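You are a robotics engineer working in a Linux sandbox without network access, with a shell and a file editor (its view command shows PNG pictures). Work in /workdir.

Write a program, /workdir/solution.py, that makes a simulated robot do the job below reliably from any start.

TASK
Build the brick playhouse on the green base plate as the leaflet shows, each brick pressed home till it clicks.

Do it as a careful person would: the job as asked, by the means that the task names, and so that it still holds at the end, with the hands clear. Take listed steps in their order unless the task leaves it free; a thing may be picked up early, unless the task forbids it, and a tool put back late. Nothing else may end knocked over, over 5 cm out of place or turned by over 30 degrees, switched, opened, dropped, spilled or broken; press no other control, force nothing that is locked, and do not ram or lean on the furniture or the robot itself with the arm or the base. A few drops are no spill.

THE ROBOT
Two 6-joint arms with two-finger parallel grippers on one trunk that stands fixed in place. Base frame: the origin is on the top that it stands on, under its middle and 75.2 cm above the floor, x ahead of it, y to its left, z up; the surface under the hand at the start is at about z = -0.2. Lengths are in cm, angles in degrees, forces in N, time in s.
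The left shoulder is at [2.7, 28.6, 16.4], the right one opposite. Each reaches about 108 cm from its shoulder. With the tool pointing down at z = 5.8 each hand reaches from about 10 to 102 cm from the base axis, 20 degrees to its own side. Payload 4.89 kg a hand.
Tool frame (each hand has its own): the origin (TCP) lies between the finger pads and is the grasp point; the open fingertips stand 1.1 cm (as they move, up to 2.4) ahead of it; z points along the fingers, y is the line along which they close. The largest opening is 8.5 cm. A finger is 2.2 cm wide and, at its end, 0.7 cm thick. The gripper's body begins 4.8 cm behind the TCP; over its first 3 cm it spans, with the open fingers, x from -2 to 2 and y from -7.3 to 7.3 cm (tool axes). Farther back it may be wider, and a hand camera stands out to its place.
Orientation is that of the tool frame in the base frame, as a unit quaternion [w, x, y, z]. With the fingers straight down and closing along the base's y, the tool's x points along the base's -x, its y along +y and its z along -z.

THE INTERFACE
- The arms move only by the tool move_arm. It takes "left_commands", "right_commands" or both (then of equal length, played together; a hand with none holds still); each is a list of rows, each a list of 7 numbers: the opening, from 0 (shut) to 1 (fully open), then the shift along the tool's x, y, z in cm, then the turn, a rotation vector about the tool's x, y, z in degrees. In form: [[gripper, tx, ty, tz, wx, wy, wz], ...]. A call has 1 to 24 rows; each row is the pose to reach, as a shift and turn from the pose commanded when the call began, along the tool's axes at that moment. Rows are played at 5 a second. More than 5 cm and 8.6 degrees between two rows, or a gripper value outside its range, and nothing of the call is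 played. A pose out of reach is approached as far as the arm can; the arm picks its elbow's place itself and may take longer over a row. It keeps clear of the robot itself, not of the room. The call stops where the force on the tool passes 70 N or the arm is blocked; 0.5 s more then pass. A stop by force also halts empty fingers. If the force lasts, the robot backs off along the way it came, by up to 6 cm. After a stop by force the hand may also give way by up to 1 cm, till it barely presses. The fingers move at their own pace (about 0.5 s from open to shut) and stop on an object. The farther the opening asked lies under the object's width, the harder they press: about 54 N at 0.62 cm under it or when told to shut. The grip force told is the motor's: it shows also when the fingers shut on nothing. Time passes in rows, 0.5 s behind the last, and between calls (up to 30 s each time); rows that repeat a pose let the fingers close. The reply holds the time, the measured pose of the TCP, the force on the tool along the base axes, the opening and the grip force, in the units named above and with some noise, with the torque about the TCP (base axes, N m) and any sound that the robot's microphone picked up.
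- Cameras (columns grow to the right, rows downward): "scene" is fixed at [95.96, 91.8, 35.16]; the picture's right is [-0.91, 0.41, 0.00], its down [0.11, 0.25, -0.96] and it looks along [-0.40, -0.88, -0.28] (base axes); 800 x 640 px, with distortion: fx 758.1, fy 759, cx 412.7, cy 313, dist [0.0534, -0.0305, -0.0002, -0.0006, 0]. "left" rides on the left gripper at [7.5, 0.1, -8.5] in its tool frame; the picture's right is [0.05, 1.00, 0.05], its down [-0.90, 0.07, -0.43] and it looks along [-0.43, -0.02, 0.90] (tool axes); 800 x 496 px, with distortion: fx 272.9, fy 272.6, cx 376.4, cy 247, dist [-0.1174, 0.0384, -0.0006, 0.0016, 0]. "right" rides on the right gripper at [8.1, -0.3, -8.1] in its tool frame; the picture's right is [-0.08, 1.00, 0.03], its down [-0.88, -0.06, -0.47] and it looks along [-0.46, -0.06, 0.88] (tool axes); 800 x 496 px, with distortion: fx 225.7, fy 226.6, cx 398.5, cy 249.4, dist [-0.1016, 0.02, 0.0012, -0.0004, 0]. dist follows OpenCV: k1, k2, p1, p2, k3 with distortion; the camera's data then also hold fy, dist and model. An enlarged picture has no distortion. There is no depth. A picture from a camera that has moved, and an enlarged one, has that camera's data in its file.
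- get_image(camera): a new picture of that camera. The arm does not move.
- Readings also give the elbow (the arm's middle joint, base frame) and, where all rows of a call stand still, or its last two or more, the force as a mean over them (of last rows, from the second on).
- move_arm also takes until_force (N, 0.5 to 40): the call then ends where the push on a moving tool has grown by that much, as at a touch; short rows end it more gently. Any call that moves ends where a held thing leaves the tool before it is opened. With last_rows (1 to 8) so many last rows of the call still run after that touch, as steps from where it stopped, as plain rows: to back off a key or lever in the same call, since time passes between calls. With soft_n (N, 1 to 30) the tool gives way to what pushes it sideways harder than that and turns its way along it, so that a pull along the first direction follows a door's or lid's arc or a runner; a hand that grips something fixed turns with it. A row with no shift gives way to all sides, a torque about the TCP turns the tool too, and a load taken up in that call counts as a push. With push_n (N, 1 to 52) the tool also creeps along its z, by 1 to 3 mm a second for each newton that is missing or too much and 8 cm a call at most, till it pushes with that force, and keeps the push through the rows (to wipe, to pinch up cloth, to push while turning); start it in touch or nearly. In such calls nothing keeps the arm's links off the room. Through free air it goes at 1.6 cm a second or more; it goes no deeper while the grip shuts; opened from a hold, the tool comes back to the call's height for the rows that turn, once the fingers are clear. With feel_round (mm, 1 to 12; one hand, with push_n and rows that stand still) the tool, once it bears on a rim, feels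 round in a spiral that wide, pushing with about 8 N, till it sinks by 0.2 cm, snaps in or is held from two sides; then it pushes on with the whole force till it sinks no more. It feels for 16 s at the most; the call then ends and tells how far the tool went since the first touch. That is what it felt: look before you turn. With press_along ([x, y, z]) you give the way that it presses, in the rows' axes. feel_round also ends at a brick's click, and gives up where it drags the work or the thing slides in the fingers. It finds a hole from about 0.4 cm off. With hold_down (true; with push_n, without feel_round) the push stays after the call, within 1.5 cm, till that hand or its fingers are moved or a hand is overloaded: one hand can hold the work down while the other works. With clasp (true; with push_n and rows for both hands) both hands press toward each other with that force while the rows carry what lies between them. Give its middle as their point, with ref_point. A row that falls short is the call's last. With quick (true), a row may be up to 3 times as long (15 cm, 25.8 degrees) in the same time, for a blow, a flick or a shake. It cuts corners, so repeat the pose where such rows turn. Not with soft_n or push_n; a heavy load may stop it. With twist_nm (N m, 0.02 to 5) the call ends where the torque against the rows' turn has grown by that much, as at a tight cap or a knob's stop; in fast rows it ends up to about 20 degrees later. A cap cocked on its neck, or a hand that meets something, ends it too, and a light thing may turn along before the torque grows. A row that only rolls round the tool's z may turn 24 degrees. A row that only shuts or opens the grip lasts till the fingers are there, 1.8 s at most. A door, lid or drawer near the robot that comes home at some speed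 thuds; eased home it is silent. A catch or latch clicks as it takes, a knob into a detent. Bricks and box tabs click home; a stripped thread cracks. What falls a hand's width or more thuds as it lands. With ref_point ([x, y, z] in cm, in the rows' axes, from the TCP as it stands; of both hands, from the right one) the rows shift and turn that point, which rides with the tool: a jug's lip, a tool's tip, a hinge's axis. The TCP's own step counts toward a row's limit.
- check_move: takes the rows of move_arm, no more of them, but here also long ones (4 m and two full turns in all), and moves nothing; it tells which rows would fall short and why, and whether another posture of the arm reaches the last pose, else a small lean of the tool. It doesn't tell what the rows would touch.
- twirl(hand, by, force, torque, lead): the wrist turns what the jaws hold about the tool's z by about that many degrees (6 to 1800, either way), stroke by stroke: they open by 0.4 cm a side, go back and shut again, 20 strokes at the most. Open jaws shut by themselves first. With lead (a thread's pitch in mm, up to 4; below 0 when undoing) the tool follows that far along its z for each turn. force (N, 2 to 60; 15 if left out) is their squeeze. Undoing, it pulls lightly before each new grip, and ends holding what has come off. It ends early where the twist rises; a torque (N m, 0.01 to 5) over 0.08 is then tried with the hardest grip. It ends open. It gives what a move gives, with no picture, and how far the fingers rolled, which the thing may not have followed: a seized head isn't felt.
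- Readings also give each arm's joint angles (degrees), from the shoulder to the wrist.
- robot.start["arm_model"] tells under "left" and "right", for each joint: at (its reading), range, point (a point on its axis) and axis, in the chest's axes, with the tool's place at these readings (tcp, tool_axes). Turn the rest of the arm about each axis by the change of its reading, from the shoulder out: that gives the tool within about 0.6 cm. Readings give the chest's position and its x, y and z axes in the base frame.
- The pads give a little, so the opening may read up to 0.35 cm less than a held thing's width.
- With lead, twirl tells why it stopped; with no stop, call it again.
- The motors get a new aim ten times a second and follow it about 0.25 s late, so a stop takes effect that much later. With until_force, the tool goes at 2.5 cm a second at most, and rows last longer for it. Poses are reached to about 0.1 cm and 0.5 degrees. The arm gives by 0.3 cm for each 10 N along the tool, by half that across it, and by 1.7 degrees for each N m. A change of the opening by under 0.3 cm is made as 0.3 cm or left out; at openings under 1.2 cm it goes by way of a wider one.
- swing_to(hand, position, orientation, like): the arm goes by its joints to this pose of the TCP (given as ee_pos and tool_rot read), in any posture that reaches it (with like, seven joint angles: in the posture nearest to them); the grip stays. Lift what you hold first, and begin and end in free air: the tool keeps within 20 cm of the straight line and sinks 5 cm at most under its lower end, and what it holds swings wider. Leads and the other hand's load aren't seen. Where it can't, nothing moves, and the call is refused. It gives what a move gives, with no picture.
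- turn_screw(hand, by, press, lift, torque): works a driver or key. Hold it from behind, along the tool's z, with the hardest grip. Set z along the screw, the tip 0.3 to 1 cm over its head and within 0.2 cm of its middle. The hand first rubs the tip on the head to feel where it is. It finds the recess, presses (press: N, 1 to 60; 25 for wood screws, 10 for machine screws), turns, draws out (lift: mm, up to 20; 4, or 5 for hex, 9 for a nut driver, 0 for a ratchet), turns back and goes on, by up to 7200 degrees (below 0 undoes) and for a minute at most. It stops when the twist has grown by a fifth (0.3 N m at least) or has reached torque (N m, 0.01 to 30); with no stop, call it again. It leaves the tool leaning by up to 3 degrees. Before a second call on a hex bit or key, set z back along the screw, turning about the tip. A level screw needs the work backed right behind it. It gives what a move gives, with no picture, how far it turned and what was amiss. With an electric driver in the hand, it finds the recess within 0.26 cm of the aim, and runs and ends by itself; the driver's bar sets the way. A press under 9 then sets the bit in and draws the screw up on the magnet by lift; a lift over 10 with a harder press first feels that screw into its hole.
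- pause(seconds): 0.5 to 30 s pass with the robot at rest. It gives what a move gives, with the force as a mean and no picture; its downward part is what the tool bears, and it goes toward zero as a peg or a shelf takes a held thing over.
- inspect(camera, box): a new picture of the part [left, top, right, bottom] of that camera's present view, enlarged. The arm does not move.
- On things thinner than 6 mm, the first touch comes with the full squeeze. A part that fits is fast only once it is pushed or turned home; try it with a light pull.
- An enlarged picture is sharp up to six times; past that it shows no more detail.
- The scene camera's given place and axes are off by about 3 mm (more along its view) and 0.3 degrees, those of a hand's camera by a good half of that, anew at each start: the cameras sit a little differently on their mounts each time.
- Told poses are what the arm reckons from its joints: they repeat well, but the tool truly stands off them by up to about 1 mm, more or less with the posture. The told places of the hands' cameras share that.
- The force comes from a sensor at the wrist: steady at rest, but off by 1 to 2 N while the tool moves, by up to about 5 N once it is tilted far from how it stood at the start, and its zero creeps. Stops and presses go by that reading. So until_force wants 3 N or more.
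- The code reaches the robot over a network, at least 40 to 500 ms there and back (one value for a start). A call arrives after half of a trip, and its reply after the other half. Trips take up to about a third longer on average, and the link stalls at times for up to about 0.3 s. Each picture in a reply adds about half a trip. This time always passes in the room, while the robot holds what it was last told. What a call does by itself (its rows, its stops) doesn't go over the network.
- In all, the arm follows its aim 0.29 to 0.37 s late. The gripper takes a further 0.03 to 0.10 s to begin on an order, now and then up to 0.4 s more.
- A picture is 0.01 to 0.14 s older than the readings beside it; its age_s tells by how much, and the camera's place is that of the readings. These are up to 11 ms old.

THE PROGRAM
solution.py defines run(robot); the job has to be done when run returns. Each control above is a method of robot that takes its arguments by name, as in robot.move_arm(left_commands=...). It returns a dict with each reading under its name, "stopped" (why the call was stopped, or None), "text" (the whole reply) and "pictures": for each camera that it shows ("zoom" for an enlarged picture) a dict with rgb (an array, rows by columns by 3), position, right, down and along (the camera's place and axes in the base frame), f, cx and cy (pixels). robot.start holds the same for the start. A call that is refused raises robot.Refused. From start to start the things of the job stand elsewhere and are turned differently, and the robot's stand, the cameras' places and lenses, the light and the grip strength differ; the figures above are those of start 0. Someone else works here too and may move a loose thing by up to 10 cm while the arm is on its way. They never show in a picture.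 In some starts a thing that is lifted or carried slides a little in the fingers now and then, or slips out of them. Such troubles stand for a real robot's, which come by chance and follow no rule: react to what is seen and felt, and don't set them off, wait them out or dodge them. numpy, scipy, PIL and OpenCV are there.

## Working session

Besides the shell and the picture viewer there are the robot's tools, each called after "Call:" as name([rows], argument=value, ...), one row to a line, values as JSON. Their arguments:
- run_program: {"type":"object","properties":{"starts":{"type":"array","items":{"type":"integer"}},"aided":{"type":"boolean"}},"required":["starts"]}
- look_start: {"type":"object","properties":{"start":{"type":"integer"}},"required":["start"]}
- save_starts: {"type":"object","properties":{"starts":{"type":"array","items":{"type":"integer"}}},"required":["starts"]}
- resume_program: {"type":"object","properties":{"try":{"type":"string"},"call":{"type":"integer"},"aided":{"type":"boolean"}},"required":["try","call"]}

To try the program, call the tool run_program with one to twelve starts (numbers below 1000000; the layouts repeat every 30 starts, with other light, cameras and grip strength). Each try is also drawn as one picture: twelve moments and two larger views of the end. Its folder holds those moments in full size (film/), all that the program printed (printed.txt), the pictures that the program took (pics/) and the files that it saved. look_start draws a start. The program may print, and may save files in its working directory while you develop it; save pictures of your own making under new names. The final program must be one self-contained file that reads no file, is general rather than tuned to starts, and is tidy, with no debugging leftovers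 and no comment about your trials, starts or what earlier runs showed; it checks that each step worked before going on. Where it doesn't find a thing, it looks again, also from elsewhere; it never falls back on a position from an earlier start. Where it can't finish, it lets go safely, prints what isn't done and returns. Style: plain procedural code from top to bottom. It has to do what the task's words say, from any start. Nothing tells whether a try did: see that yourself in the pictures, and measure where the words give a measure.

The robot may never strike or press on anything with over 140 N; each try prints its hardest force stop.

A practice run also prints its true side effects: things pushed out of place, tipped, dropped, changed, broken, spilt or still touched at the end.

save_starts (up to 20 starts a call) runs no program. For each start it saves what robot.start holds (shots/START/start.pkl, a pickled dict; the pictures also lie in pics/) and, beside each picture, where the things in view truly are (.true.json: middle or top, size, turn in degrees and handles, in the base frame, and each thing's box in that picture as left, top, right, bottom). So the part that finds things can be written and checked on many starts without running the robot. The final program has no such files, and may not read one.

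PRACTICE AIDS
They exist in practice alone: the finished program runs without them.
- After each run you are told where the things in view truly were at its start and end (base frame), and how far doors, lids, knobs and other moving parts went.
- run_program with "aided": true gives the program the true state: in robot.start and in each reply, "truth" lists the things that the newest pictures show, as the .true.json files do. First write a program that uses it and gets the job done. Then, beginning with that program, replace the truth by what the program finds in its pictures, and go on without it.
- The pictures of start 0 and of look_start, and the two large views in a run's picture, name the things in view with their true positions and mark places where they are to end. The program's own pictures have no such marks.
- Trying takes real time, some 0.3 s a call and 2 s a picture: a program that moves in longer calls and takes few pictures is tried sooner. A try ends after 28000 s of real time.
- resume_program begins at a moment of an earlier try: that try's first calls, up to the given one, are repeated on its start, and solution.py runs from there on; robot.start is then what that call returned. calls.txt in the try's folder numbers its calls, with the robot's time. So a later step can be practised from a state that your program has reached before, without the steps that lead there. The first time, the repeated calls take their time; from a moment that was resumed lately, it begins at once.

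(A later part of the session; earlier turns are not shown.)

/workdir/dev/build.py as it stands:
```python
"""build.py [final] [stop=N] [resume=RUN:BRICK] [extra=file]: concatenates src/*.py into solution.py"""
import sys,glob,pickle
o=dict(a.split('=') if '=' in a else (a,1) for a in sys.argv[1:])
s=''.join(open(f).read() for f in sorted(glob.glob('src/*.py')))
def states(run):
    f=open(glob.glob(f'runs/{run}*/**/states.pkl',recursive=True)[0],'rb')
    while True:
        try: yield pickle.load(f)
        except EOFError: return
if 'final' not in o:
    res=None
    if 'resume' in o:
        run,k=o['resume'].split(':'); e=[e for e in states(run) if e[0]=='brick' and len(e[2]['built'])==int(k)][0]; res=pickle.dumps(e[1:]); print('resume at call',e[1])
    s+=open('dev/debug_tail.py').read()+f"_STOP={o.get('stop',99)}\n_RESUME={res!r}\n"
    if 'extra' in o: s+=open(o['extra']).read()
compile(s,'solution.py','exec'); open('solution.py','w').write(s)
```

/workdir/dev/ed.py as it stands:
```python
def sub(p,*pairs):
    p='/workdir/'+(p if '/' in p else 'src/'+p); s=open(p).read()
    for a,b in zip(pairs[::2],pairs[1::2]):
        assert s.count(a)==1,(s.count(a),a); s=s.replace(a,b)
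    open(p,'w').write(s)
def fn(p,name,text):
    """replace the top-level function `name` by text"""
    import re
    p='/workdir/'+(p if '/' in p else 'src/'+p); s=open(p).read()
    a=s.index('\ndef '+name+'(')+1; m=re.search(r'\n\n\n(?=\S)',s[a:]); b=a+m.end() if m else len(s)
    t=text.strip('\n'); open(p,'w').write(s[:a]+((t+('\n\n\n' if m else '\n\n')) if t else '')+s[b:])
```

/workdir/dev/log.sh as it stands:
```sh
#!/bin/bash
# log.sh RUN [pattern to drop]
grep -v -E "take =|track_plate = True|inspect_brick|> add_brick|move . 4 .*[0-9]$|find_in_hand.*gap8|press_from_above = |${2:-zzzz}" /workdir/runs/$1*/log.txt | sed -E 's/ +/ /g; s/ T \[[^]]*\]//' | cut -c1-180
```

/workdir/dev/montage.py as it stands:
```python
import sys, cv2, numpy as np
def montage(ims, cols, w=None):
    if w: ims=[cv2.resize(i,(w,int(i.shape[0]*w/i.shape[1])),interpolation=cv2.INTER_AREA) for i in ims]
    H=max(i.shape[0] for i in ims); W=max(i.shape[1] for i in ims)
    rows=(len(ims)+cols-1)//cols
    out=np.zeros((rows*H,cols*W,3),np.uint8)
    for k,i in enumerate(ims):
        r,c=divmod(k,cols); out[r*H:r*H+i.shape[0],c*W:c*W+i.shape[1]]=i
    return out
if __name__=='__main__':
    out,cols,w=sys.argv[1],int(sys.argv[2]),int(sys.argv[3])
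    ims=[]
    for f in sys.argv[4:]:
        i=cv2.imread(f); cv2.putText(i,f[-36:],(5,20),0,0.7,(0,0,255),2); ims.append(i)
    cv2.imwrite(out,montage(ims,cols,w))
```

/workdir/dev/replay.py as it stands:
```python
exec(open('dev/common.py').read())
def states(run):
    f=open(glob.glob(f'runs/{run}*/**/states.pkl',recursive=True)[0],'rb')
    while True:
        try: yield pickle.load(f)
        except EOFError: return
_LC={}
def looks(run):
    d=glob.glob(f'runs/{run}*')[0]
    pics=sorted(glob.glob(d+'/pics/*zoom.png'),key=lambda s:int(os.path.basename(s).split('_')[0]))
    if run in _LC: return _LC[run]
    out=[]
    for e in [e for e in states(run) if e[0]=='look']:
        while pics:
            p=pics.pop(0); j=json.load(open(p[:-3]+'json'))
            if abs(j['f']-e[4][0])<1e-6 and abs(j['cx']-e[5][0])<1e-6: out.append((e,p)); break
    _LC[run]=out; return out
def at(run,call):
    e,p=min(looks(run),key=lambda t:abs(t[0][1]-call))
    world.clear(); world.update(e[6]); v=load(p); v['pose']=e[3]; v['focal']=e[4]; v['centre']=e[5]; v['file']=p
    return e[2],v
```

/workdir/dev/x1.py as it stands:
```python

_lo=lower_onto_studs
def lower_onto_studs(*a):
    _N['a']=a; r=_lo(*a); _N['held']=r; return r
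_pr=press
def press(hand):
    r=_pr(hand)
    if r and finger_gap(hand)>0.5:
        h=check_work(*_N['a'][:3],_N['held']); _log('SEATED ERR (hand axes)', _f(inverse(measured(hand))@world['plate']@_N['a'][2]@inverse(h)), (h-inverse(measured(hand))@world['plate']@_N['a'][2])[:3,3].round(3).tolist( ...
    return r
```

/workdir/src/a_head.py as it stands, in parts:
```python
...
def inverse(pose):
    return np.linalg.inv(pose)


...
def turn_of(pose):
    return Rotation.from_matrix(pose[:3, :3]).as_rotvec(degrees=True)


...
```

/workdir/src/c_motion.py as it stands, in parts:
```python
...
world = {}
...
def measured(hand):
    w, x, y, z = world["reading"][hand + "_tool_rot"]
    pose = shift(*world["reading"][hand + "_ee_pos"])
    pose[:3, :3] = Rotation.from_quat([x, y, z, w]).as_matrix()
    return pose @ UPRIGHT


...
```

Call:
resume_program(try="012_start1", call=279)

```text
start 1: the program ran to its end; ended at 491 s after 16 calls; force stops 0; side effects: house is still touched; picture: runs/013_start1/film.png
truly, at the start (base frame, cm): green base plate middle [50.9, 2.3, 0.0], turned 21.0 degrees; brown two-by-four brick middle [51.0, 47.7, 1.5], turned 8.0 degrees; brown two-by-four brick middle [50.4, -24.4, 1.5], turned -72.0 degrees; brown two-by-four brick middle [66.7, 41.4, 1.5], turned 3.0 degrees; white one-by-two window frame middle [70.0, -39.2, 2.4], turned 99.0 degrees; yellow two-by-four brick middle [49.3, -34.9, 1.5], turned -87.0 degrees; yellow two-by-four brick middle [63.9, 50.2, 1.5], turned 48.0 degrees; yellow two-by-two brick middle [58.3, 35.9, 1.5], turned -99.0 degrees; yellow two-by-two brick middle [48.5, -16.0, 1.5], turned -134.0 degrees; yellow two-by-four brick middle [43.5, -23.9, 1.5], turned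 164.0 degrees; yellow two-by-four brick middle [56.1, 28.1, 1.5], turned -67.0 degrees; yellow two-by-six brick middle [43.5, 25.9, 1.5], turned -11.0 degrees; red three-by-three sloped brick middle [62.2, -14.0, 1.5], turned 122.0 degrees; red three-by-three sloped brick middle [56.4, -27.9, 1.5], turned 164.0 degrees; red three-by-three sloped brick middle [40.8, -33.9, 1.5], turned 49.0 degrees; red three-by-three sloped brick middle [57.1, -20.7, 1.5], turned 151.0 degrees
truly, at the end (base frame, cm): green base plate middle [50.9, 2.2, 0.0], turned 20.0 degrees; brown two-by-four brick middle [56.5, 0.9, 1.3], turned 20.0 degrees; brown two-by-four brick middle [51.9, 4.3, 1.3], turned 110.0 degrees; brown two-by-four brick middle [57.9, 6.5, 1.3], turned -70.0 degrees; white one-by-two window frame middle [66.2, -28.2, 2.4], turned 79.0 degrees; yellow two-by-four brick middle [48.0, -51.9, 27.2], turned -90.0 degrees; yellow two-by-four brick middle [62.8, 48.7, 1.5], turned 46.0 degrees; yellow two-by-two brick middle [56.2, 45.9, 1.5], turned -100.0 degrees; yellow two-by-two brick middle [48.5, -16.0, 1.5], turned -134.0 degrees; yellow two-by-four brick middle [43.5, -23.9, 1.5], turned 164.0 degrees; yellow two-by-four brick middle [50.5, -0.2, 2.1], turned -52.0 degrees; yellow two-by-six brick middle [43.7, 26.1, 1.5], turned -11.0 degrees; red three-by-three sloped brick middle [62.2, -14.0, 1.5], turned 122.0 degrees; red three-by-three sloped brick middle [56.4, -27.9, 1.5], turned 164.0 degrees; red three-by-three sloped brick middle [40.8, -33.9, 1.5], turned 49.0 degrees; red three-by-three sloped brick middle [57.1, -20.7, 1.5], turned 151.0 degrees
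Not done: the yellow 2x4 of step 5.
Not done: the yellow 2x4 of step 5.
Not done: the yellow 2x6 of step 6.
Not done: the roof slope of step 7.
Not done: the roof slope of step 7.
Not done: the roof slope of step 8.
Not done: the roof slope of step 8.
Not done: the grey 2x2 of step 8.
Not done: the blue 2x2 of step 9.
Not done: the blue 2x2 of step 9.
Not done: the light blue 2x6 of step 10.
built 8 real 30
```

```bash
cd /workdir && dev/log.sh 013 | head -200
```

```text
[279] === brick 9 t 459.0 real 0
[279] choose_pick = pick(right yellow 2x4 [ 43.45 -23.93 0.12]y163.9t[ 0. -0.1] q1.00 tips[0. 0. 0.92]y90.0t[0. 0.] w6.4 gap7.4 c-0.2) 
[282] choose_pick = None 
[282] choose_pick = pick(right yellow 2x4 [ 49.39 -34.94 0.03]y-87.0t[ 0.4 -0.4] q0.97 tips[0. 0. 0.92]y90.0t[0. 0.] w6.4 gap7.4 c-0.2) 
[284] choose_pick = pick(right yellow 2x4 [ 49.33 -34.88 0.19]y-86.9t[ 0.1 -0. ] q1.00 tips[0. 0. 0.92]y90.0t[0. 0.] w6.4 gap7.4 c-0.2) 
[292] find_in_hand = [-0.01 -0.03 -3.15]y-90.1t[ 0.1 -0.2] q0.94 gap6.36
[292] track_plate = False [51.46 1.34 -0.57]y-158.7t[-0.1 -0. ] 
[292] add_brick = False 
```

```bash
cd /workdir; python3 dev/build.py extra=dev/x1.py
```

```text
(no output)
```

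Call:
run_program(starts=[1,2,4])

```text
start 1: the program ran to its end; ended at 537 s after 333 calls; force stops 0; side effects: house is still touched; picture: runs/014_start1/film.png
truly, at the start (base frame, cm): green base plate middle [50.9, 2.3, 0.0], turned 21.0 degrees; brown two-by-four brick middle [51.0, 47.7, 1.5], turned 8.0 degrees; brown two-by-four brick middle [50.4, -24.4, 1.5], turned -72.0 degrees; brown two-by-four brick middle [66.7, 41.4, 1.5], turned 3.0 degrees; white one-by-two window frame middle [70.0, -39.2, 2.4], turned 99.0 degrees; yellow two-by-four brick middle [49.3, -34.9, 1.5], turned -87.0 degrees; yellow two-by-four brick middle [63.9, 50.2, 1.5], turned 48.0 degrees; yellow two-by-two brick middle [58.3, 35.9, 1.5], turned -99.0 degrees; yellow two-by-two brick middle [48.5, -16.0, 1.5], turned -134.0 degrees; yellow two-by-four brick middle [43.5, -23.9, 1.5], turned 164.0 degrees; yellow two-by-four brick middle [56.1, 28.1, 1.5], turned -67.0 degrees; yellow two-by-six brick middle [43.5, 25.9, 1.5], turned -11.0 degrees; red three-by-three sloped brick middle [62.2, -14.0, 1.5], turned 122.0 degrees; red three-by-three sloped brick middle [56.4, -27.9, 1.5], turned 164.0 degrees; red three-by-three sloped brick middle [40.8, -33.9, 1.5], turned 49.0 degrees; red three-by-three sloped brick middle [57.1, -20.7, 1.5], turned 151.0 degrees
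truly, at the end (base frame, cm): green base plate middle [57.1, -2.2, 0.0], turned 21.0 degrees; brown two-by-four brick middle [62.7, -3.5, 1.3], turned 21.0 degrees; brown two-by-four brick middle [58.0, -0.1, 1.3], turned 111.0 degrees; brown two-by-four brick middle [64.0, 2.2, 1.3], turned -69.0 degrees; white one-by-two window frame middle [63.0, -4.2, 4.2], turned 21.0 degrees; yellow two-by-four brick middle [65.1, -0.8, 5.2], turned -69.0 degrees; yellow two-by-four brick middle [59.1, -3.1, 3.2], turned -69.0 degrees; yellow two-by-two brick middle [57.4, 1.4, 3.2], turned 21.0 degrees; yellow two-by-two brick middle [63.4, 3.7, 3.2], turned -69.0 degrees; yellow two-by-four brick middle [59.1, -3.1, 5.1], turned 111.0 degrees; yellow two-by-four brick middle [65.1, -0.8, 3.2], turned -69.0 degrees; yellow two-by-six brick middle [60.4, 2.5, 5.1], turned 21.0 degrees; red three-by-three sloped brick middle [62.2, -14.0, 1.5], turned 122.0 degrees; red three-by-three sloped brick middle [56.4, -27.9, 1.5], turned 164.0 degrees; red three-by-three sloped brick middle [48.5, -52.1, 26.6], turned 0.0 degrees; red three-by-three sloped brick middle [57.1, -20.7, 1.5], turned 151.0 degrees
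Not done: the roof slope of step 7.
Not done: the roof slope of step 7.
Not done: the roof slope of step 8.
Not done: the roof slope of step 8.
Not done: the grey 2x2 of step 8.
Not done: the blue 2x2 of step 9.
Not done: the blue 2x2 of step 9.
Not done: the light blue 2x6 of step 10.
built 11 real 637

start 2: the program ran to its end; ended at 584 s after 338 calls; force stops 0; side effects: none; picture: runs/014_start2/film.png
truly, at the start (base frame, cm): green base plate middle [49.3, 4.2, 0.0], turned -144.0 degrees; brown two-by-four brick middle [62.6, 27.2, 1.5], turned 54.0 degrees; brown two-by-four brick middle [47.1, -27.0, 1.5], turned -144.0 degrees; brown two-by-four brick middle [39.4, 21.8, 1.5], turned -178.0 degrees; white one-by-two window frame middle [71.6, -39.7, 1.6], turned -25.0 degrees; yellow two-by-four brick middle [59.7, 46.6, 1.5], turned 161.0 degrees; yellow two-by-four brick middle [61.8, -41.0, 1.5], turned 88.0 degrees; yellow two-by-two brick middle [39.6, -19.1, 1.5], turned -60.0 degrees; yellow two-by-two brick middle [53.5, 33.8, 1.5], turned 161.0 degrees; yellow two-by-four brick middle [37.8, -26.5, 1.5], turned -33.0 degrees; yellow two-by-four brick middle [51.8, 45.6, 1.5], turned -83.0 degrees; yellow two-by-six brick middle [37.5, 34.9, 1.5], turned 102.0 degrees; red three-by-three sloped brick middle [54.8, -22.6, 1.5], turned -111.0 degrees; red three-by-three sloped brick middle [61.8, -33.7, 1.5], turned -172.0 degrees; red three-by-three sloped brick middle [35.6, -35.2, 1.5], turned -172.0 degrees; red three-by-three sloped brick middle [63.0, -23.8, 1.5], turned 133.0 degrees
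truly, at the end (base frame, cm): green base plate middle [50.0, 4.0, 0.0], turned -144.0 degrees; brown two-by-four brick middle [55.7, 4.3, 1.3], turned 36.0 degrees; brown two-by-four brick middle [55.5, 10.1, 1.3], turned -54.0 degrees; brown two-by-four brick middle [50.3, 6.3, 1.3], turned -54.0 degrees; white one-by-two window frame middle [56.2, 3.6, 4.2], turned -144.0 degrees; yellow two-by-four brick middle [52.2, 3.7, 3.2], turned 126.0 degrees; yellow two-by-four brick middle [61.8, -41.0, 1.5], turned 88.0 degrees; yellow two-by-two brick middle [54.5, 11.4, 3.2], turned 126.0 degrees; yellow two-by-two brick middle [49.4, 7.6, 3.2], turned -54.0 degrees; yellow two-by-four brick middle [57.4, 7.5, 5.1], turned -54.0 degrees; yellow two-by-four brick middle [57.4, 7.5, 3.2], turned -54.0 degrees; yellow two-by-six brick middle [37.5, 34.9, 1.5], turned 102.0 degrees; red three-by-three sloped brick middle [54.8, -22.6, 1.5], turned -111.0 degrees; red three-by-three sloped brick middle [61.8, -33.7, 1.5], turned -172.0 degrees; red three-by-three sloped brick middle [35.6, -35.2, 1.5], turned -172.0 degrees; red three-by-three sloped brick middle [63.0, -23.8, 1.5], turned 133.0 degrees
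Not done: the yellow 2x4 of step 5.
Not done: the yellow 2x4 of step 5.
Not done: the yellow 2x6 of step 6.
Not done: the roof slope of step 7.
Not done: the roof slope of step 7.
Not done: the roof slope of step 8.
Not done: the roof slope of step 8.
Not done: the grey 2x2 of step 8.
Not done: the blue 2x2 of step 9.
Not done: the blue 2x2 of step 9.
Not done: the light blue 2x6 of step 10.
built 8 real 650

start 4: the program ran to its end; ended at 106 s after 64 calls; force stops 0; side effects: none; picture: runs/014_start4/film.png
truly, at the start (base frame, cm): green base plate middle [59.9, -15.6, 0.3], turned 12.0 degrees; brown two-by-four brick middle [64.2, 12.3, 1.7], turned 20.0 degrees; brown two-by-four brick middle [45.2, -29.0, 1.7], turned -84.0 degrees; brown two-by-four brick middle [56.5, 26.2, 1.7], turned -172.0 degrees; white one-by-two window frame middle [65.0, -48.4, 2.7], turned 136.0 degrees; yellow two-by-four brick middle [43.1, 10.5, 1.7], turned -39.0 degrees; yellow two-by-four brick middle [40.7, 30.3, 1.7], turned 103.0 degrees; yellow two-by-two brick middle [38.9, -29.6, 1.7], turned -152.0 degrees; yellow two-by-two brick middle [70.2, 17.3, 1.7], turned -165.0 degrees; yellow two-by-four brick middle [48.3, -39.9, 1.7], turned -46.0 degrees; yellow two-by-four brick middle [51.5, -48.8, 1.7], turned 88.0 degrees; yellow two-by-six brick middle [52.5, 16.0, 1.7], turned -85.0 degrees; red three-by-three sloped brick middle [64.5, -30.9, 1.7], turned -172.0 degrees; red three-by-three sloped brick middle [57.9, -52.3, 1.7], turned -8.0 degrees; red three-by-three sloped brick middle [38.9, -51.6, 1.7], turned -142.0 degrees; red three-by-three sloped brick middle [57.3, -30.7, 1.7], turned 36.0 degrees
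truly, at the end (base frame, cm): green base plate middle [59.9, -15.7, 0.3], turned 12.0 degrees; brown two-by-four brick middle [64.2, 12.3, 1.7], turned 20.0 degrees; brown two-by-four brick middle [60.1, -20.6, 2.0], turned -12.0 degrees; brown two-by-four brick middle [56.5, 26.2, 1.7], turned -172.0 degrees; white one-by-two window frame middle [65.0, -48.4, 2.7], turned 136.0 degrees; yellow two-by-four brick middle [43.1, 10.5, 1.7], turned -39.0 degrees; yellow two-by-four brick middle [40.7, 30.3, 1.7], turned 103.0 degrees; yellow two-by-two brick middle [38.9, -29.6, 1.7], turned -152.0 degrees; yellow two-by-two brick middle [70.2, 17.3, 1.7], turned -165.0 degrees; yellow two-by-four brick middle [48.3, -39.9, 1.7], turned -46.0 degrees; yellow two-by-four brick middle [51.5, -48.8, 1.7], turned 88.0 degrees; yellow two-by-six brick middle [52.5, 16.0, 1.7], turned -85.0 degrees; red three-by-three sloped brick middle [64.5, -30.9, 1.7], turned -172.0 degrees; red three-by-three sloped brick middle [57.9, -52.3, 1.7], turned -8.0 degrees; red three-by-three sloped brick middle [38.9, -51.6, 1.7], turned -142.0 degrees; red three-by-three sloped brick middle [57.3, -30.7, 1.7], turned 36.0 degrees
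Not done: the brown 2x4 of step 2.
Not done: the brown 2x4 of step 2.
Not done: the brown 2x4 of step 2.
Not done: the window of step 3.
Not done: the yellow 2x4 of step 4.
Not done: the yellow 2x4 of step 4.
Not done: the yellow 2x2 of step 4.
Not done: the yellow 2x2 of step 4.
Not done: the yellow 2x4 of step 5.
Not done: the yellow 2x4 of step 5.
Not done: the yellow 2x6 of step 6.
Not done: the roof slope of step 7.
Not done: the roof slope of step 7.
Not done: the roof slope of step 8.
Not done: the roof slope of step 8.
Not done: the grey 2x2 of step 8.
Not done: the blue 2x2 of step 9.
Not done: the blue 2x2 of step 9.
Not done: the light blue 2x6 of step 10.
built 0 real 109
```

```bash
cd /workdir; for s in 1 2 4; do echo "#### $s"; dev/log.sh 014_start$s | grep -E "===|calibrate|missing|SEATED|= False|= None|Error|from_above" | grep -v survey | head -70; done
```

```text
#### 1
[14] calibrate = True [50.88 2.28 -0.58]y-159.3t[0. 0.] [-0.02 -0.39 0.13]y-0.1t[ 0. -0.] 
[24] calibrate = True [57.04 -1.98 -0.6 ]y-159.9t[0. 0.] [-0.03 -0.02 -0.05]y0.2t[ 0. -0.] 
[49] missing set()
[49] === brick 1 t 84.2 real 85
[69] SEATED ERR (hand axes) [-0.02 -0.01 0.03]y0.1t[0.2 0.4] [0.043, -0.0, -0.028]
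[73] === brick 2 t 121.7 real 125
[92] SEATED ERR (hand axes) [-0.02 -0.01 0.03]y0.0t[0.1 0.3] [0.041, 0.007, -0.032]
[96] === brick 3 t 156.7 real 162
[117] SEATED ERR (hand axes) [-0.02 0.01 0.03]y0.0t[-0. 0.4] [0.045, -0.01, -0.036]
[121] === brick 4 t 198.5 real 206
[138] SEATED ERR (hand axes) [-0.05 0. 0.01]y0.0t[ 0.1 -0.1] [0.041, -0.01, -0.007]
[142] === brick 5 t 230.2 real 241
[163] SEATED ERR (hand axes) [-0.05 -0.01 0.02]y0.0t[-0.1 -0.1] [0.049, 0.011, -0.019]
[167] === brick 6 t 272.5 real 289
[185] SEATED ERR (hand axes) [-0.03 0. 0.03]y0.1t[-0.2 0.1] [0.04, 0.005, -0.028]
[189] === brick 7 t 308.2 real 334
[208] SEATED ERR (hand axes) [-0.13 0.01 0.13]y-0.2t[-0.3 0.2] [0.139, 0.011, -0.135]
[212] === brick 8 t 346.0 real 379
[231] SEATED ERR (hand axes) [-0.11 0.01 0.15]y0.2t[-0.1 0.8] [0.155, -0.01, -0.147]
[235] === brick 9 t 384.7 real 425
[257] SEATED ERR (hand axes) [-0.07 -0.01 -0.01]y0.0t[-0.1 0.1] [0.077, 0.013, 0.008]
[261] === brick 10 t 426.1 real 482
[279] SEATED ERR (hand axes) [-0.01 -0.01 0.01]y0.0t[0.1 0.1] [0.021, 0.004, -0.01]
[283] === brick 11 t 458.1 real 527
[303] SEATED ERR (hand axes) [-0.02 0. 0.03]y-0.0t[-0.2 0.1] [0.024, 0.01, -0.03]
[307] === brick 12 t 494.1 real 578
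[330] add_brick = False 
#### 2
[14] calibrate = True [49.22 4.24 -0.56]y-143.9t[0. 0.] [-0.03 0.11 0.16]y-0.0t[-0.2 0. ] 
[24] calibrate = True [49.26 4.24 -0.57]y-143.9t[0. 0.] [ 0.04 0.11 -0.14]y-0.0t[-0.1 -0.1] 
[49] missing set()
[49] === brick 1 t 87.8 real 88
[67] SEATED ERR (hand axes) [-0.01 -0.01 0.02]y0.0t[0.1 0.3] [0.027, 0.003, -0.017]
[71] === brick 2 t 125.1 real 123
[98] SEATED ERR (hand axes) [-0.02 0. 0.04]y-0.0t[-0.2 0.4] [0.038, 0.008, -0.036]
[102] === brick 3 t 177.5 real 179
[121] SEATED ERR (hand axes) [-0.02 -0.01 0.02]y0.0t[0.1 0.1] [0.024, -0.0, -0.017]
[125] === brick 4 t 221.5 real 222
[154] press = False 
[158] > press_from_above (right, window, [-4.8 4. 2.56]y0.0t[0. 0.])
[166] === brick 5 t 292.8 real 294
[186] SEATED ERR (hand axes) [-0.02 -0.01 0.01]y0.1t[0.1 0.4] [0.038, 0.003, -0.013]
[190] === brick 6 t 333.4 real 340
[207] SEATED ERR (hand axes) [-0.01 -0.01 0.02]y0.1t[0.2 0.2] [0.026, -0.005, -0.018]
[211] === brick 7 t 368.9 real 382
[230] SEATED ERR (hand axes) [-0.13 0.01 0.12]y-0.3t[-0.7 0.6] [0.159, 0.03, -0.116]
[234] === brick 8 t 410.8 real 428
[253] SEATED ERR (hand axes) [-0.13 0.02 0.15]y-0.3t[-0.5 0.7] [0.169, 0.005, -0.144]
[257] === brick 9 t 451.5 real 473
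[291] press = False 
[295] > press_from_above (right, yellow 2x4, [-8. 1.6 4.48]y90.0t[0. 0.])
[308] press = False 
[311] > press_from_above (right, yellow 2x4, [-8. 1.6 4.48]y90.0t[0. 0.])
[323] press = False 
[326] > press_from_above (right, yellow 2x4, [-8. 1.6 4.48]y90.0t[0. 0.])
[335] add_brick = False 
#### 4
[15] calibrate = True [ 59.87 -15.66 -0.28]y-167.5t[0. 0.] [-0.1 -0.07 0.15]y-0.0t[-0.2 -0.1] 
[25] calibrate = True [ 59.86 -15.67 -0.27]y-167.6t[0. 0.] [-0.18 -0.07 -0.14]y-0.1t[-0.1 0. ] 
[50] missing set()
[50] === brick 1 t 78.6 real 85
[61] add_brick = False 
```

```bash
cd /workdir && dev/log.sh 014_start1 | sed -n '/=== brick 12/,$p' | head -24; echo; dev/log.sh 014_start2 | sed -n '/=== brick 4/,/=== brick 5/p' | head -34;  dev/log.sh 014_start2 | sed -n '/=== brick 9/,$p' | head -48; echo; dev/log.sh 014_start4 | sed -n '/=== brick 1/,$p'
```

```text
[307] === brick 12 t 494.1 real 578
[307] choose_pick = pick(right roof slope [ 40.71 -33.93 0.15]y138.5t[0.3 0.6] q0.92 tips[0. 0.6 0.92]y-90.0t[0. 0.] w4.8 gap5.8 c-0.3) 
[310] choose_pick = pick(right roof slope [ 40.79 -33.89 0.32]y138.4t[-1.7 0.1] q0.98 tips[0. 0.6 0.92]y-90.0t[0. 0.] w4.8 gap5.8 c-0.3) 
[318] find_in_hand = [ 0.52 -0.03 -3.4 ]y89.9t[1.4 0. ] q0.86 gap4.76
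[318] seat_error = (0.062, 1.700, 1.767) 
[319] move r 5 [64.27 -1.95 9.9 ]y21.0t[ 0.2 -1.7] F [0.3, 0.1, 0.8] gap 4.76 heard: pop stopped in row 12 
[320] find_in_hand = [ 0.54 -0.02 -3.41]y90.0t[1.6 0. ] q0.81 gap4.76
[320] seat_error = (0.053, 0.710, 0.721) 
[320] seat_error = (0.053, 0.710, 0.721) 
[321] move r 5 [64.27 -1.95 9.79]y20.9t[ 0.1 -1.8] F [0.2, 0.3, -0.7] gap 4.76 stopped in row 8 (
[322] find_in_hand = [ 0.58 -0. -3.42]y90.1t[1.3 0.3] q0.81 gap4.76
[322] seat_error = (0.176, 0.555, 0.573) 
[322] seat_error = (0.338, 0.380, 0.399) 
[322] seat_error = (0.338, 0.380, 0.399) 
[323] move r 5 [63.95 -2.06 9.94]y20.9t[ 0.5 -1.3] F [0.2, -0.1, 1.2] gap 4.76 stopped in row 11 
[324] find_in_hand = [ 0.56 -0. -3.46]y90.0t[1.3 0.1] q0.81 gap4.76
[324] seat_error = (0.081, 0.713, 0.728) 
[324] seat_error = (0.081, 0.713, 0.728) 
[325] move r 5 [64.03 -2.15 9.9 ]y20.9t[ 0.4 -1.5] F [0.2, 0.3, 0.9] gap 4.76 stopped in row 9 (
[326] find_in_hand = [ 0.55 0. -3.4 ]y90.0t[1.5 0.2] q0.84 gap4.76
[326] seat_error = (0.027, 0.713, 0.725) 
[326] seat_error = (0.027, 0.713, 0.725) 
[327] move r 5 [64.05 -2.14 9.88]y20.9t[ 0.3 -1.7] F [0.1, 0.0, 0.7] gap 4.76 stopped in row 9 (
[328] find_in_hand = [ 0.57 0.01 -3.41]y90.0t[1.3 0.1] q0.83 gap4.76

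[125] === brick 4 t 221.5 real 222
[125] choose_pick = pick(right window [ 71.6 -39.68 -0.73]y155.4t[-0.1 0.2] q0.97 tips[0. 0. 2.24]y90.0t[0. 0.] w3.2 gap4.2 c-0.2) 
[128] choose_pick = pick(right window [ 71.58 -39.6 -0.58]y155.1t[-0.7 0.2] q1.00 tips[0. 0. 2.24]y90.0t[0. 0.] w3.2 gap4.2 c-0.2) 
[136] find_in_hand = [ 0.02 -0.01 -4.69]y-90.1t[-0.1 -0.1] q0.99 gap3.16
[136] seat_error = (0.142, 1.895, 1.902) 
[137] move r 5 [55.82 3.77 7.08]y-54.3t[-0.1 -0.1] F [-0.1, 0.1, 0.4] gap 3.16 stopped in row 12 
[138] find_in_hand = [ 0.03 -0. -4.7 ]y-90.0t[-0.3 -0.1] q0.92 gap3.16
[138] seat_error = (0.086, 0.377, 0.388) 
[138] seat_error = (0.085, 0.380, 0.391) 
[138] seat_error = (0.085, 0.380, 0.391) 
[139] move r 5 [55.83 3.76 7.08]y-54.6t[-0. -0.4] F [-1.4, -0.5, 4.2] gap 3.16
[140] find_in_hand = [ 0.05 -0.01 -4.73]y-90.3t[-0.3 -0.3] q0.95 gap3.16
[140] seat_error = (0.102, 0.368, 0.378) 
[140] seat_error = (0.098, 0.380, 0.390) 
[140] seat_error = (0.098, 0.380, 0.390) 
[141] move r 5 [55.83 3.76 7.08]y-54.5t[-0. -0.4] F [-0.4, 0.3, -0.5] gap 3.16 stopped in row 11 
[142] find_in_hand = [ 0.03 -0.02 -4.7 ]y-90.2t[-0.3 -0.1] q0.97 gap3.16
[142] seat_error = (0.087, 0.391, 0.398) 
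[142] seat_error = (0.090, 0.380, 0.387) 
[142] seat_error = (0.090, 0.380, 0.387) 
[143] move r 5 [55.81 3.75 7.09]y-54.2t[ 0.2 -0.3] F [-0.5, 0.3, 0.4] gap 3.16 stopped in row 11 
[144] find_in_hand = [ 0.02 -0.01 -4.73]y-90.0t[-0.3 -0.1] q0.97 gap3.16
[144] seat_error = (0.078, 0.386, 0.388) 
[144] seat_error = (0.080, 0.380, 0.382) 
[145] move r [55.82 3.76 7.08]y-54.2t[ 0.2 -0.3] F [-1.4, -0.6, 6.3] gap 3.16
[146] move r [55.81 3.75 7.09]y-54.2t[ 0.2 -0.3] F [-1.2, 0.9, 12.6] gap 3.16
[147] move r [55.83 3.76 7.08]y-54.2t[ 0.2 -0.3] F [-2.5, -0.2, 18.9] gap 3.16
[148] move r [55.81 3.76 7.09]y-54.3t[ 0.3 -0.4] F [-0.4, 0.2, 24.4] gap 3.16
[149] move r [55.81 3.77 7.08]y-54.3t[ 0.3 -0.5] F [-1.4, -0.4, 30.6] gap 3.16
[150] move r [55.81 3.76 7.09]y-54.3t[ 0.3 -0.4] F [-1.5, 0.8, 36.8] gap 3.16
[151] move r [55.84 3.77 7.06]y-54.3t[ 0.2 -0.4] F [-2.2, 0.9, 42.3] gap 3.16
[152] move r [55.84 3.78 7.05]y-54.2t[ 0.4 -0.5] F [-0.3, 0.5, 48.5] gap 3.16
[153] move r [55.85 3.79 7.03]y-54.2t[ 0.4 -0.5] F [-0.7, -0.1, 52.7] gap 3.16
[154] press = False 
[257] === brick 9 t 451.5 real 473
[257] choose_pick = pick(right yellow 2x4 [ 37.74 -26.51 0.2 ]y-32.7t[0.2 0. ] q0.90 tips[0. 0. 0.92]y90.0t[0. 0.] w6.4 gap7.4 c-0.2) 
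[260] choose_pick = pick(right yellow 2x4 [ 37.79 -26.44 0.2 ]y147.2t[-1.7 0.2] q0.99 tips[0. 0. 0.92]y90.0t[0. 0.] w6.4 gap7.4 c-0.2) 
[268] find_in_hand = [ 0.05 0. -2.83]y-90.1t[0.4 0.2] q0.95 gap6.36
[268] seat_error = (0.328, 3.263, 3.298) 
[269] move r 5 [57.29 7.46 7.13]y36.3t[-0.1 0.3] F [0.0, 0.1, 0.6] gap 6.36 stopped in row 16 
[270] find_in_hand = [ 0.06 0.01 -2.83]y-90.1t[0.5 0.1] q0.95 gap6.36
[270] seat_error = (0.119, 0.369, 0.375) 
[270] seat_error = (0.112, 0.380, 0.387) 
[270] seat_error = (0.112, 0.380, 0.387) 
[271] move r 5 [57.27 7.43 7.13]y36.3t[-0.1 0.3] F [0.0, 0.1, 0.9] gap 6.36 stopped in row 11 
[272] find_in_hand = [ 0.06 0.01 -2.83]y-90.2t[0.5 0.2] q0.96 gap6.36
[272] seat_error = (0.107, 0.380, 0.384) 
[272] seat_error = (0.107, 0.380, 0.384) 
[272] seat_error = (0.107, 0.380, 0.384) 
[273] move r 5 [57.29 7.43 7.12]y36.4t[-0. 0.3] F [0.2, -0.5, 4.4] gap 6.36
[274] find_in_hand = [ 0.09 0.03 -2.81]y-90.2t[0.6 0.2] q0.96 gap6.36
[274] seat_error = (0.120, 0.363, 0.376) 
[274] seat_error = (0.114, 0.380, 0.393) 
[274] seat_error = (0.114, 0.380, 0.393) 
[275] move r 5 [57.31 7.46 7.13]y36.4t[-0. 0.6] F [-0.6, -0.4, 4.3] gap 6.36
[276] find_in_hand = [ 0.07 0.03 -2.84]y-90.2t[0.6 0.2] q0.95 gap6.36
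[276] seat_error = (0.117, 0.364, 0.375) 
[276] seat_error = (0.112, 0.380, 0.391) 
[276] seat_error = (0.112, 0.380, 0.391) 
[277] move r 5 [57.34 7.48 7.13]y36.4t[-0. 0.6] F [-0.7, -0.4, 3.8] gap 6.36
[278] find_in_hand = [ 0.07 0.02 -2.84]y-90.1t[0.6 0.3] q0.97 gap6.36
[278] seat_error = (0.127, 0.361, 0.378) 
[278] seat_error = (0.121, 0.380, 0.397) 
[278] seat_error = (0.121, 0.380, 0.397) 
[279] move r 5 [57.37 7.48 7.13]y36.4t[-0. 0.6] F [-0.5, -1.0, 3.6] gap 6.36
[280] find_in_hand = [ 0.07 0.05 -2.84]y-90.1t[0.6 0.3] q0.96 gap6.36
[280] seat_error = (0.137, 0.361, 0.379) 
[280] seat_error = (0.132, 0.380, 0.399) 
[281] move r [57.4 7.51 7.12]y36.4t[0.1 0.3] F [-0.5, 1.0, 9.7] gap 6.36
[282] move r [57.38 7.58 7.13]y36.4t[0.1 0.2] F [1.9, -1.6, 13.3] gap 6.36
[283] move r [57.41 7.56 7.13]y36.3t[0. 0.1] F [-0.7, -0.1, 20.4] gap 6.36
[284] move r [57.42 7.6 7.1 ]y36.2t[-0.2 -0.2] F [-2.6, -0.3, 28.6] gap 6.36
[285] move r [57.42 7.61 7.08]y36.2t[-0.5 -0.2] F [1.8, -1.6, 31.9] gap 6.36
[286] move r [57.42 7.59 7.06]y36.3t[-0.4 -0.4] F [-1.6, 0.4, 39.1] gap 6.36
[287] move r [57.45 7.61 7.04]y36.3t[-0.3 -0.4] F [-4.4, 0.8, 44.9] gap 6.36
[288] move r [57.45 7.61 7.01]y36.3t[-0.3 -0.4] F [-0.9, -3.7, 48.9] gap 6.36
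[289] move r [57.44 7.61 6.99]y36.4t[-0.2 -0.7] F [-1.3, -0.8, 53.3] gap 6.36
[290] move r [57.44 7.6 6.97]y36.3t[-0.1 -0.8] F [0.2, 1.0, 60.3] gap 6.36
[291] move r [57.39 7.54 6.96]y36.3t[-0.1 0.5] F [0.1, 1.1, 4.0] gap 6.36
[291] press = False 
[295] seat_error = (0.155, 0.380, 0.396) 
[295] > press_from_above (right, yellow 2x4, [-8. 1.6 4.48]y90.0t[0. 0.])

[50] === brick 1 t 78.6 real 85
[50] choose_pick = pick(right brown 2x4 [ 45.07 -28.93 0.6 ]y-83.6t[-0.3 0.7] q0.90 tips[-0. 0. 0.92]y180.0t[0. 0.] w3.2 gap4.2 c-0.6) 
[53] choose_pick = pick(right brown 2x4 [ 45.11 -29.03 0.57]y96.1t[0.5 0.6] q0.98 tips[-0. 0. 0.92]y180.0t[0. 0.] w3.2 gap4.2 c-0.6) 
[61] move r [ 63.61 -18.67 9.98]y4.6t[-0.1 0.1] F [-0.1, 0.1, 0.0] gap 0.0 stopped in row 14 (right hand): the held thing left the tool; the commanded pose is now the measured one
[61] add_brick = False 
```

```bash
cd /workdir && python3 - <<'E'
exec(open('/workdir/dev/replay.py').read())
for e,p in looks('014_start2'):
    if e[1]>120 and e[1]<283:
        world.update(e[6]); h=e[2]; m=measured(h); a=world[h]['aim']; print(e[1],h[0],(m-a)[:3,3],turn_of(m@inverse(a)),end=' | ' if e[1]%2 else '\n')
L=looks('014_start1')
fs=[p for e,p in L if e[1] in (307,318,320,322)]+[sorted(glob.glob('runs/014_start1/pics/*zoom.png'))[-1]]
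os.system('python3 dev/montage.py /tmp/a.png 3 600 '+' '.join(fs))
E
dev/log.sh 014_start1 | sed -n '/=== brick 9/,/=== brick 12/p' | grep -v -E "choose|find_in"
```

```text
121 l [0.04 0.01 0.14] [-0.44 -0.18 -0.06] | 125 l [ 0.    0.   -0.02] [ 0.    0.11 -0.05] | 128 r [-0.03 -0.   -0.03] [-0.06  0.25 -0.01]
130 r [-0.02 -0.01 -0.  ] [-0.23  0.1  -0.  ]
136 r [ 0.07  0.03 -0.04] [-0.08  0.02  0.15]
138 r [0.11 0.07 0.01] [-0.04  0.25  0.07]
140 r [0.11 0.03 0.23] [-0.2   0.12 -0.15]
142 r [0.11 0.03 0.02] [-0.21  0.15 -0.12]
144 r [ 0.08  0.02 -0.01] [-0.02  0.    0.13]
158 r [0.01 0.01 0.02] [-0.    0.    0.01]
166 r [-0.    0.    0.01] [ 0.05 -0.03  0.  ]
169 l [-0.05 -0.04 -0.01] [ 0.16  0.01 -0.01] | 171 l [ 0.01  0.01 -0.02] [-0.09  0.06  0.01] | 177 l [-0.01  0.    0.11] [-0.1  -0.26  0.18] | 179 l [0.03 0.03 0.1 ] [-0.1  -0.05  0.04] | 186 l [0.02 0.03 0.06] [ 0.13 -0.14  0.13]
190 l [ 0.01 -0.   -0.  ] [-0.11  0.05  0.04]
192 l [0.1  0.   0.02] [-0.09 -0.07 -0.26]
194 l [ 0.05 -0.01  0.05] [ 0.06  0.04 -0.11]
200 l [ 0.07 -0.03 -0.12] [ 0.29 -0.03  0.11]
202 l [ 0.09 -0.02  0.01] [-0.17  0.15  0.21]
207 l [ 0.05 -0.01  0.01] [-0.12 -0.08  0.15] | 211 l [ 0.03 -0.01  0.  ] [0.03 0.03 0.05] | 214 r [-0.05 -0.02 -0.06] [-0.21  0.12  0.11]
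216 r [ 0.   -0.04 -0.05] [-0.06  0.19 -0.07]
223 r [ 0.03  0.01 -0.11] [-0.22  0.09 -0.09] | 225 r [ 0.06 -0.02  0.15] [-0.08 -0.05 -0.27] | 230 r [ 0.04 -0.05  0.15] [ 0.23  0.05 -0.17]
234 r [ 0.02  0.02 -0.02] [-0.01  0.06 -0.06]
237 l [ 0.03 -0.02 -0.01] [0.26 0.12 0.13] | 239 l [ 0.03  0.03 -0.01] [0.18 0.12 0.15] | 246 l [-0.01 -0.    0.05] [-0.04  0.02 -0.12]
248 l [0.07 0.03 0.13] [-0.28  0.02  0.29]
253 l [0.07 0.02 0.13] [-0.02  0.02  0.39] | 257 l [-0.    0.   -0.03] [0.02 0.02 0.13] | 260 r [-0.01  0.01  0.  ] [-0.11  0.03  0.08]
262 r [ 0.06 -0.01 -0.02] [-0.05 -0.03  0.09]
268 r [ 0.03 -0.03 -0.02] [ 0.09  0.1  -0.03]
270 r [ 0.12 -0.01 -0.01] [-0.02 -0.   -0.1 ]
272 r [ 0.08 -0.05  0.01] [ 0.01 -0.13 -0.19]
274 r [ 0.11 -0.06  0.22] [ 0.18 -0.06 -0.13]
276 r [ 0.11 -0.04  0.24] [ 0.02  0.18 -0.15]
278 r [ 0.13 -0.04  0.23] [-0.01  0.21 -0.15]
280 r [ 0.14 -0.08  0.23] [ 0.11  0.26 -0.07]
[235] === brick 9 t 384.7 real 425
[243] move r [ 49.4 -34.89 3.06]y3.1t[ 0.3 -0.6] F [-0.3, 0.3, 3.9] gap 6.36
[246] seat_error = (0.322, 3.284, 3.297) 
[247] move r 5 [65.38 -0.69 7.18]y21.1t[ 0.3 -0.1] F [-0.6, -1.0, 4.3] gap 6.36
[248] seat_error = (0.111, 0.386, 0.393) 
[248] seat_error = (0.115, 0.380, 0.387) 
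[248] seat_error = (0.115, 0.380, 0.387) 
[249] move r 5 [65.38 -0.68 7.18]y21.1t[ 0.3 -0.1] F [-0.5, -1.0, 4.8] gap 6.36
[250] seat_error = (0.108, 0.381, 0.387) 
[250] seat_error = (0.109, 0.380, 0.385) 
[250] seat_error = (0.109, 0.380, 0.385) 
[251] move r 5 [65.39 -0.66 7.1 ]y21.1t[0.3 0.4] F [-0.9, -0.1, 3.7] gap 6.36
[252] seat_error = (0.076, 0.315, 0.339) 
[252] seat_error = (0.024, 0.380, 0.404) 
[253] move r [65.38 -0.67 7.08]y21.1t[0.3 0.3] F [-0.4, 0.6, 8.0] gap 6.36
[254] move r [65.38 -0.67 7.05]y21.1t[0.3 0.2] F [-2.0, -0.3, 13.9] gap 6.36
[255] move r [65.36 -0.7 6.79]y21.1t[0.4 0. ] F [0.1, 1.6, 14.8] gap 6.36 heard: click
[256] move r [65.38 -0.69 6.78]y21.2t[0.3 0.2] F [-1.3, -1.1, 4.5] gap 6.36
[256] press = True 
[257] SEATED ERR (hand axes) [-0.07 -0.01 -0.01]y0.0t[-0.1 0.1] [0.077, 0.013, 0.008]
[261] seat_error = (0.029, 0.020, 0.041) 
[261] add_brick = True 
[261] === brick 10 t 426.1 real 482
[271] seat_error = (0.323, 3.336, 3.365) 
[272] move r 5 [59.38 -3. 7.5 ]y-68.9t[0.1 0.2] F [-0.8, -0.5, 4.2] gap 3.16
[273] seat_error = (0.041, 0.336, 0.344) 
[273] seat_error = (0.007, 0.380, 0.388) 
[274] move r [59.36 -3.01 7.47]y-68.9t[0.5 0.2] F [-0.5, 0.4, 11.2] gap 3.16
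[275] move r [59.36 -3.01 7.46]y-68.9t[0.6 0.1] F [-1.6, -0.2, 15.6] gap 3.16
[276] move r [59.38 -3.03 7.45]y-68.9t[0.6 0.1] F [-3.2, -1.1, 21.9] gap 3.16
[277] move r [59.38 -2.99 7.14]y-69.0t[0.9 0.2] F [-0.5, 1.4, 22.5] gap 3.16 heard: click
[278] move r [59.39 -2.99 7.14]y-68.9t[0.5 0.2] F [-0.7, -0.9, 5.2] gap 3.16
[278] press = True 
[279] SEATED ERR (hand axes) [-0.01 -0.01 0.01]y0.0t[0.1 0.1] [0.021, 0.004, -0.01]
[283] seat_error = (0.023, -0.028, -0.016) 
[283] add_brick = True 
[283] === brick 11 t 458.1 real 527
[294] seat_error = (0.245, 3.315, 3.337) 
[295] move l 5 [60.62 2.62 7.57]y21.1t[-0.1 0.1] F [0.5, 1.0, 0.7] gap 3.16 stopped in row 16 
[296] seat_error = (0.027, 0.335, 0.341) 
[296] seat_error = (0.017, 0.380, 0.386) 
[297] move l [60.62 2.61 7.54]y21.1t[ 0.1 -0. ] F [-1.4, 0.5, 6.6] gap 3.16
[298] move l [60.62 2.61 7.53]y21.1t[0. 0.] F [-1.5, -0.3, 12.8] gap 3.16
[299] move l [60.62 2.62 7.53]y21.1t[-0. -0.1] F [-0.5, 1.5, 16.8] gap 3.16
[300] move l [60.61 2.63 7.51]y21.1t[-0.2 -0.2] F [0.0, 0.2, 22.6] gap 3.16
[301] move l [60.61 2.62 7.2 ]y21.0t[-0.2 -0.2] F [-0.3, -0.2, 23.9] gap 3.16 heard: click
[302] press = True 
[303] SEATED ERR (hand axes) [-0.02 0. 0.03]y-0.0t[-0.2 0.1] [0.024, 0.01, -0.03]
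[307] seat_error = (0.029, -0.069, -0.061) 
[307] add_brick = True 
[307] === brick 12 t 494.1 real 578
```

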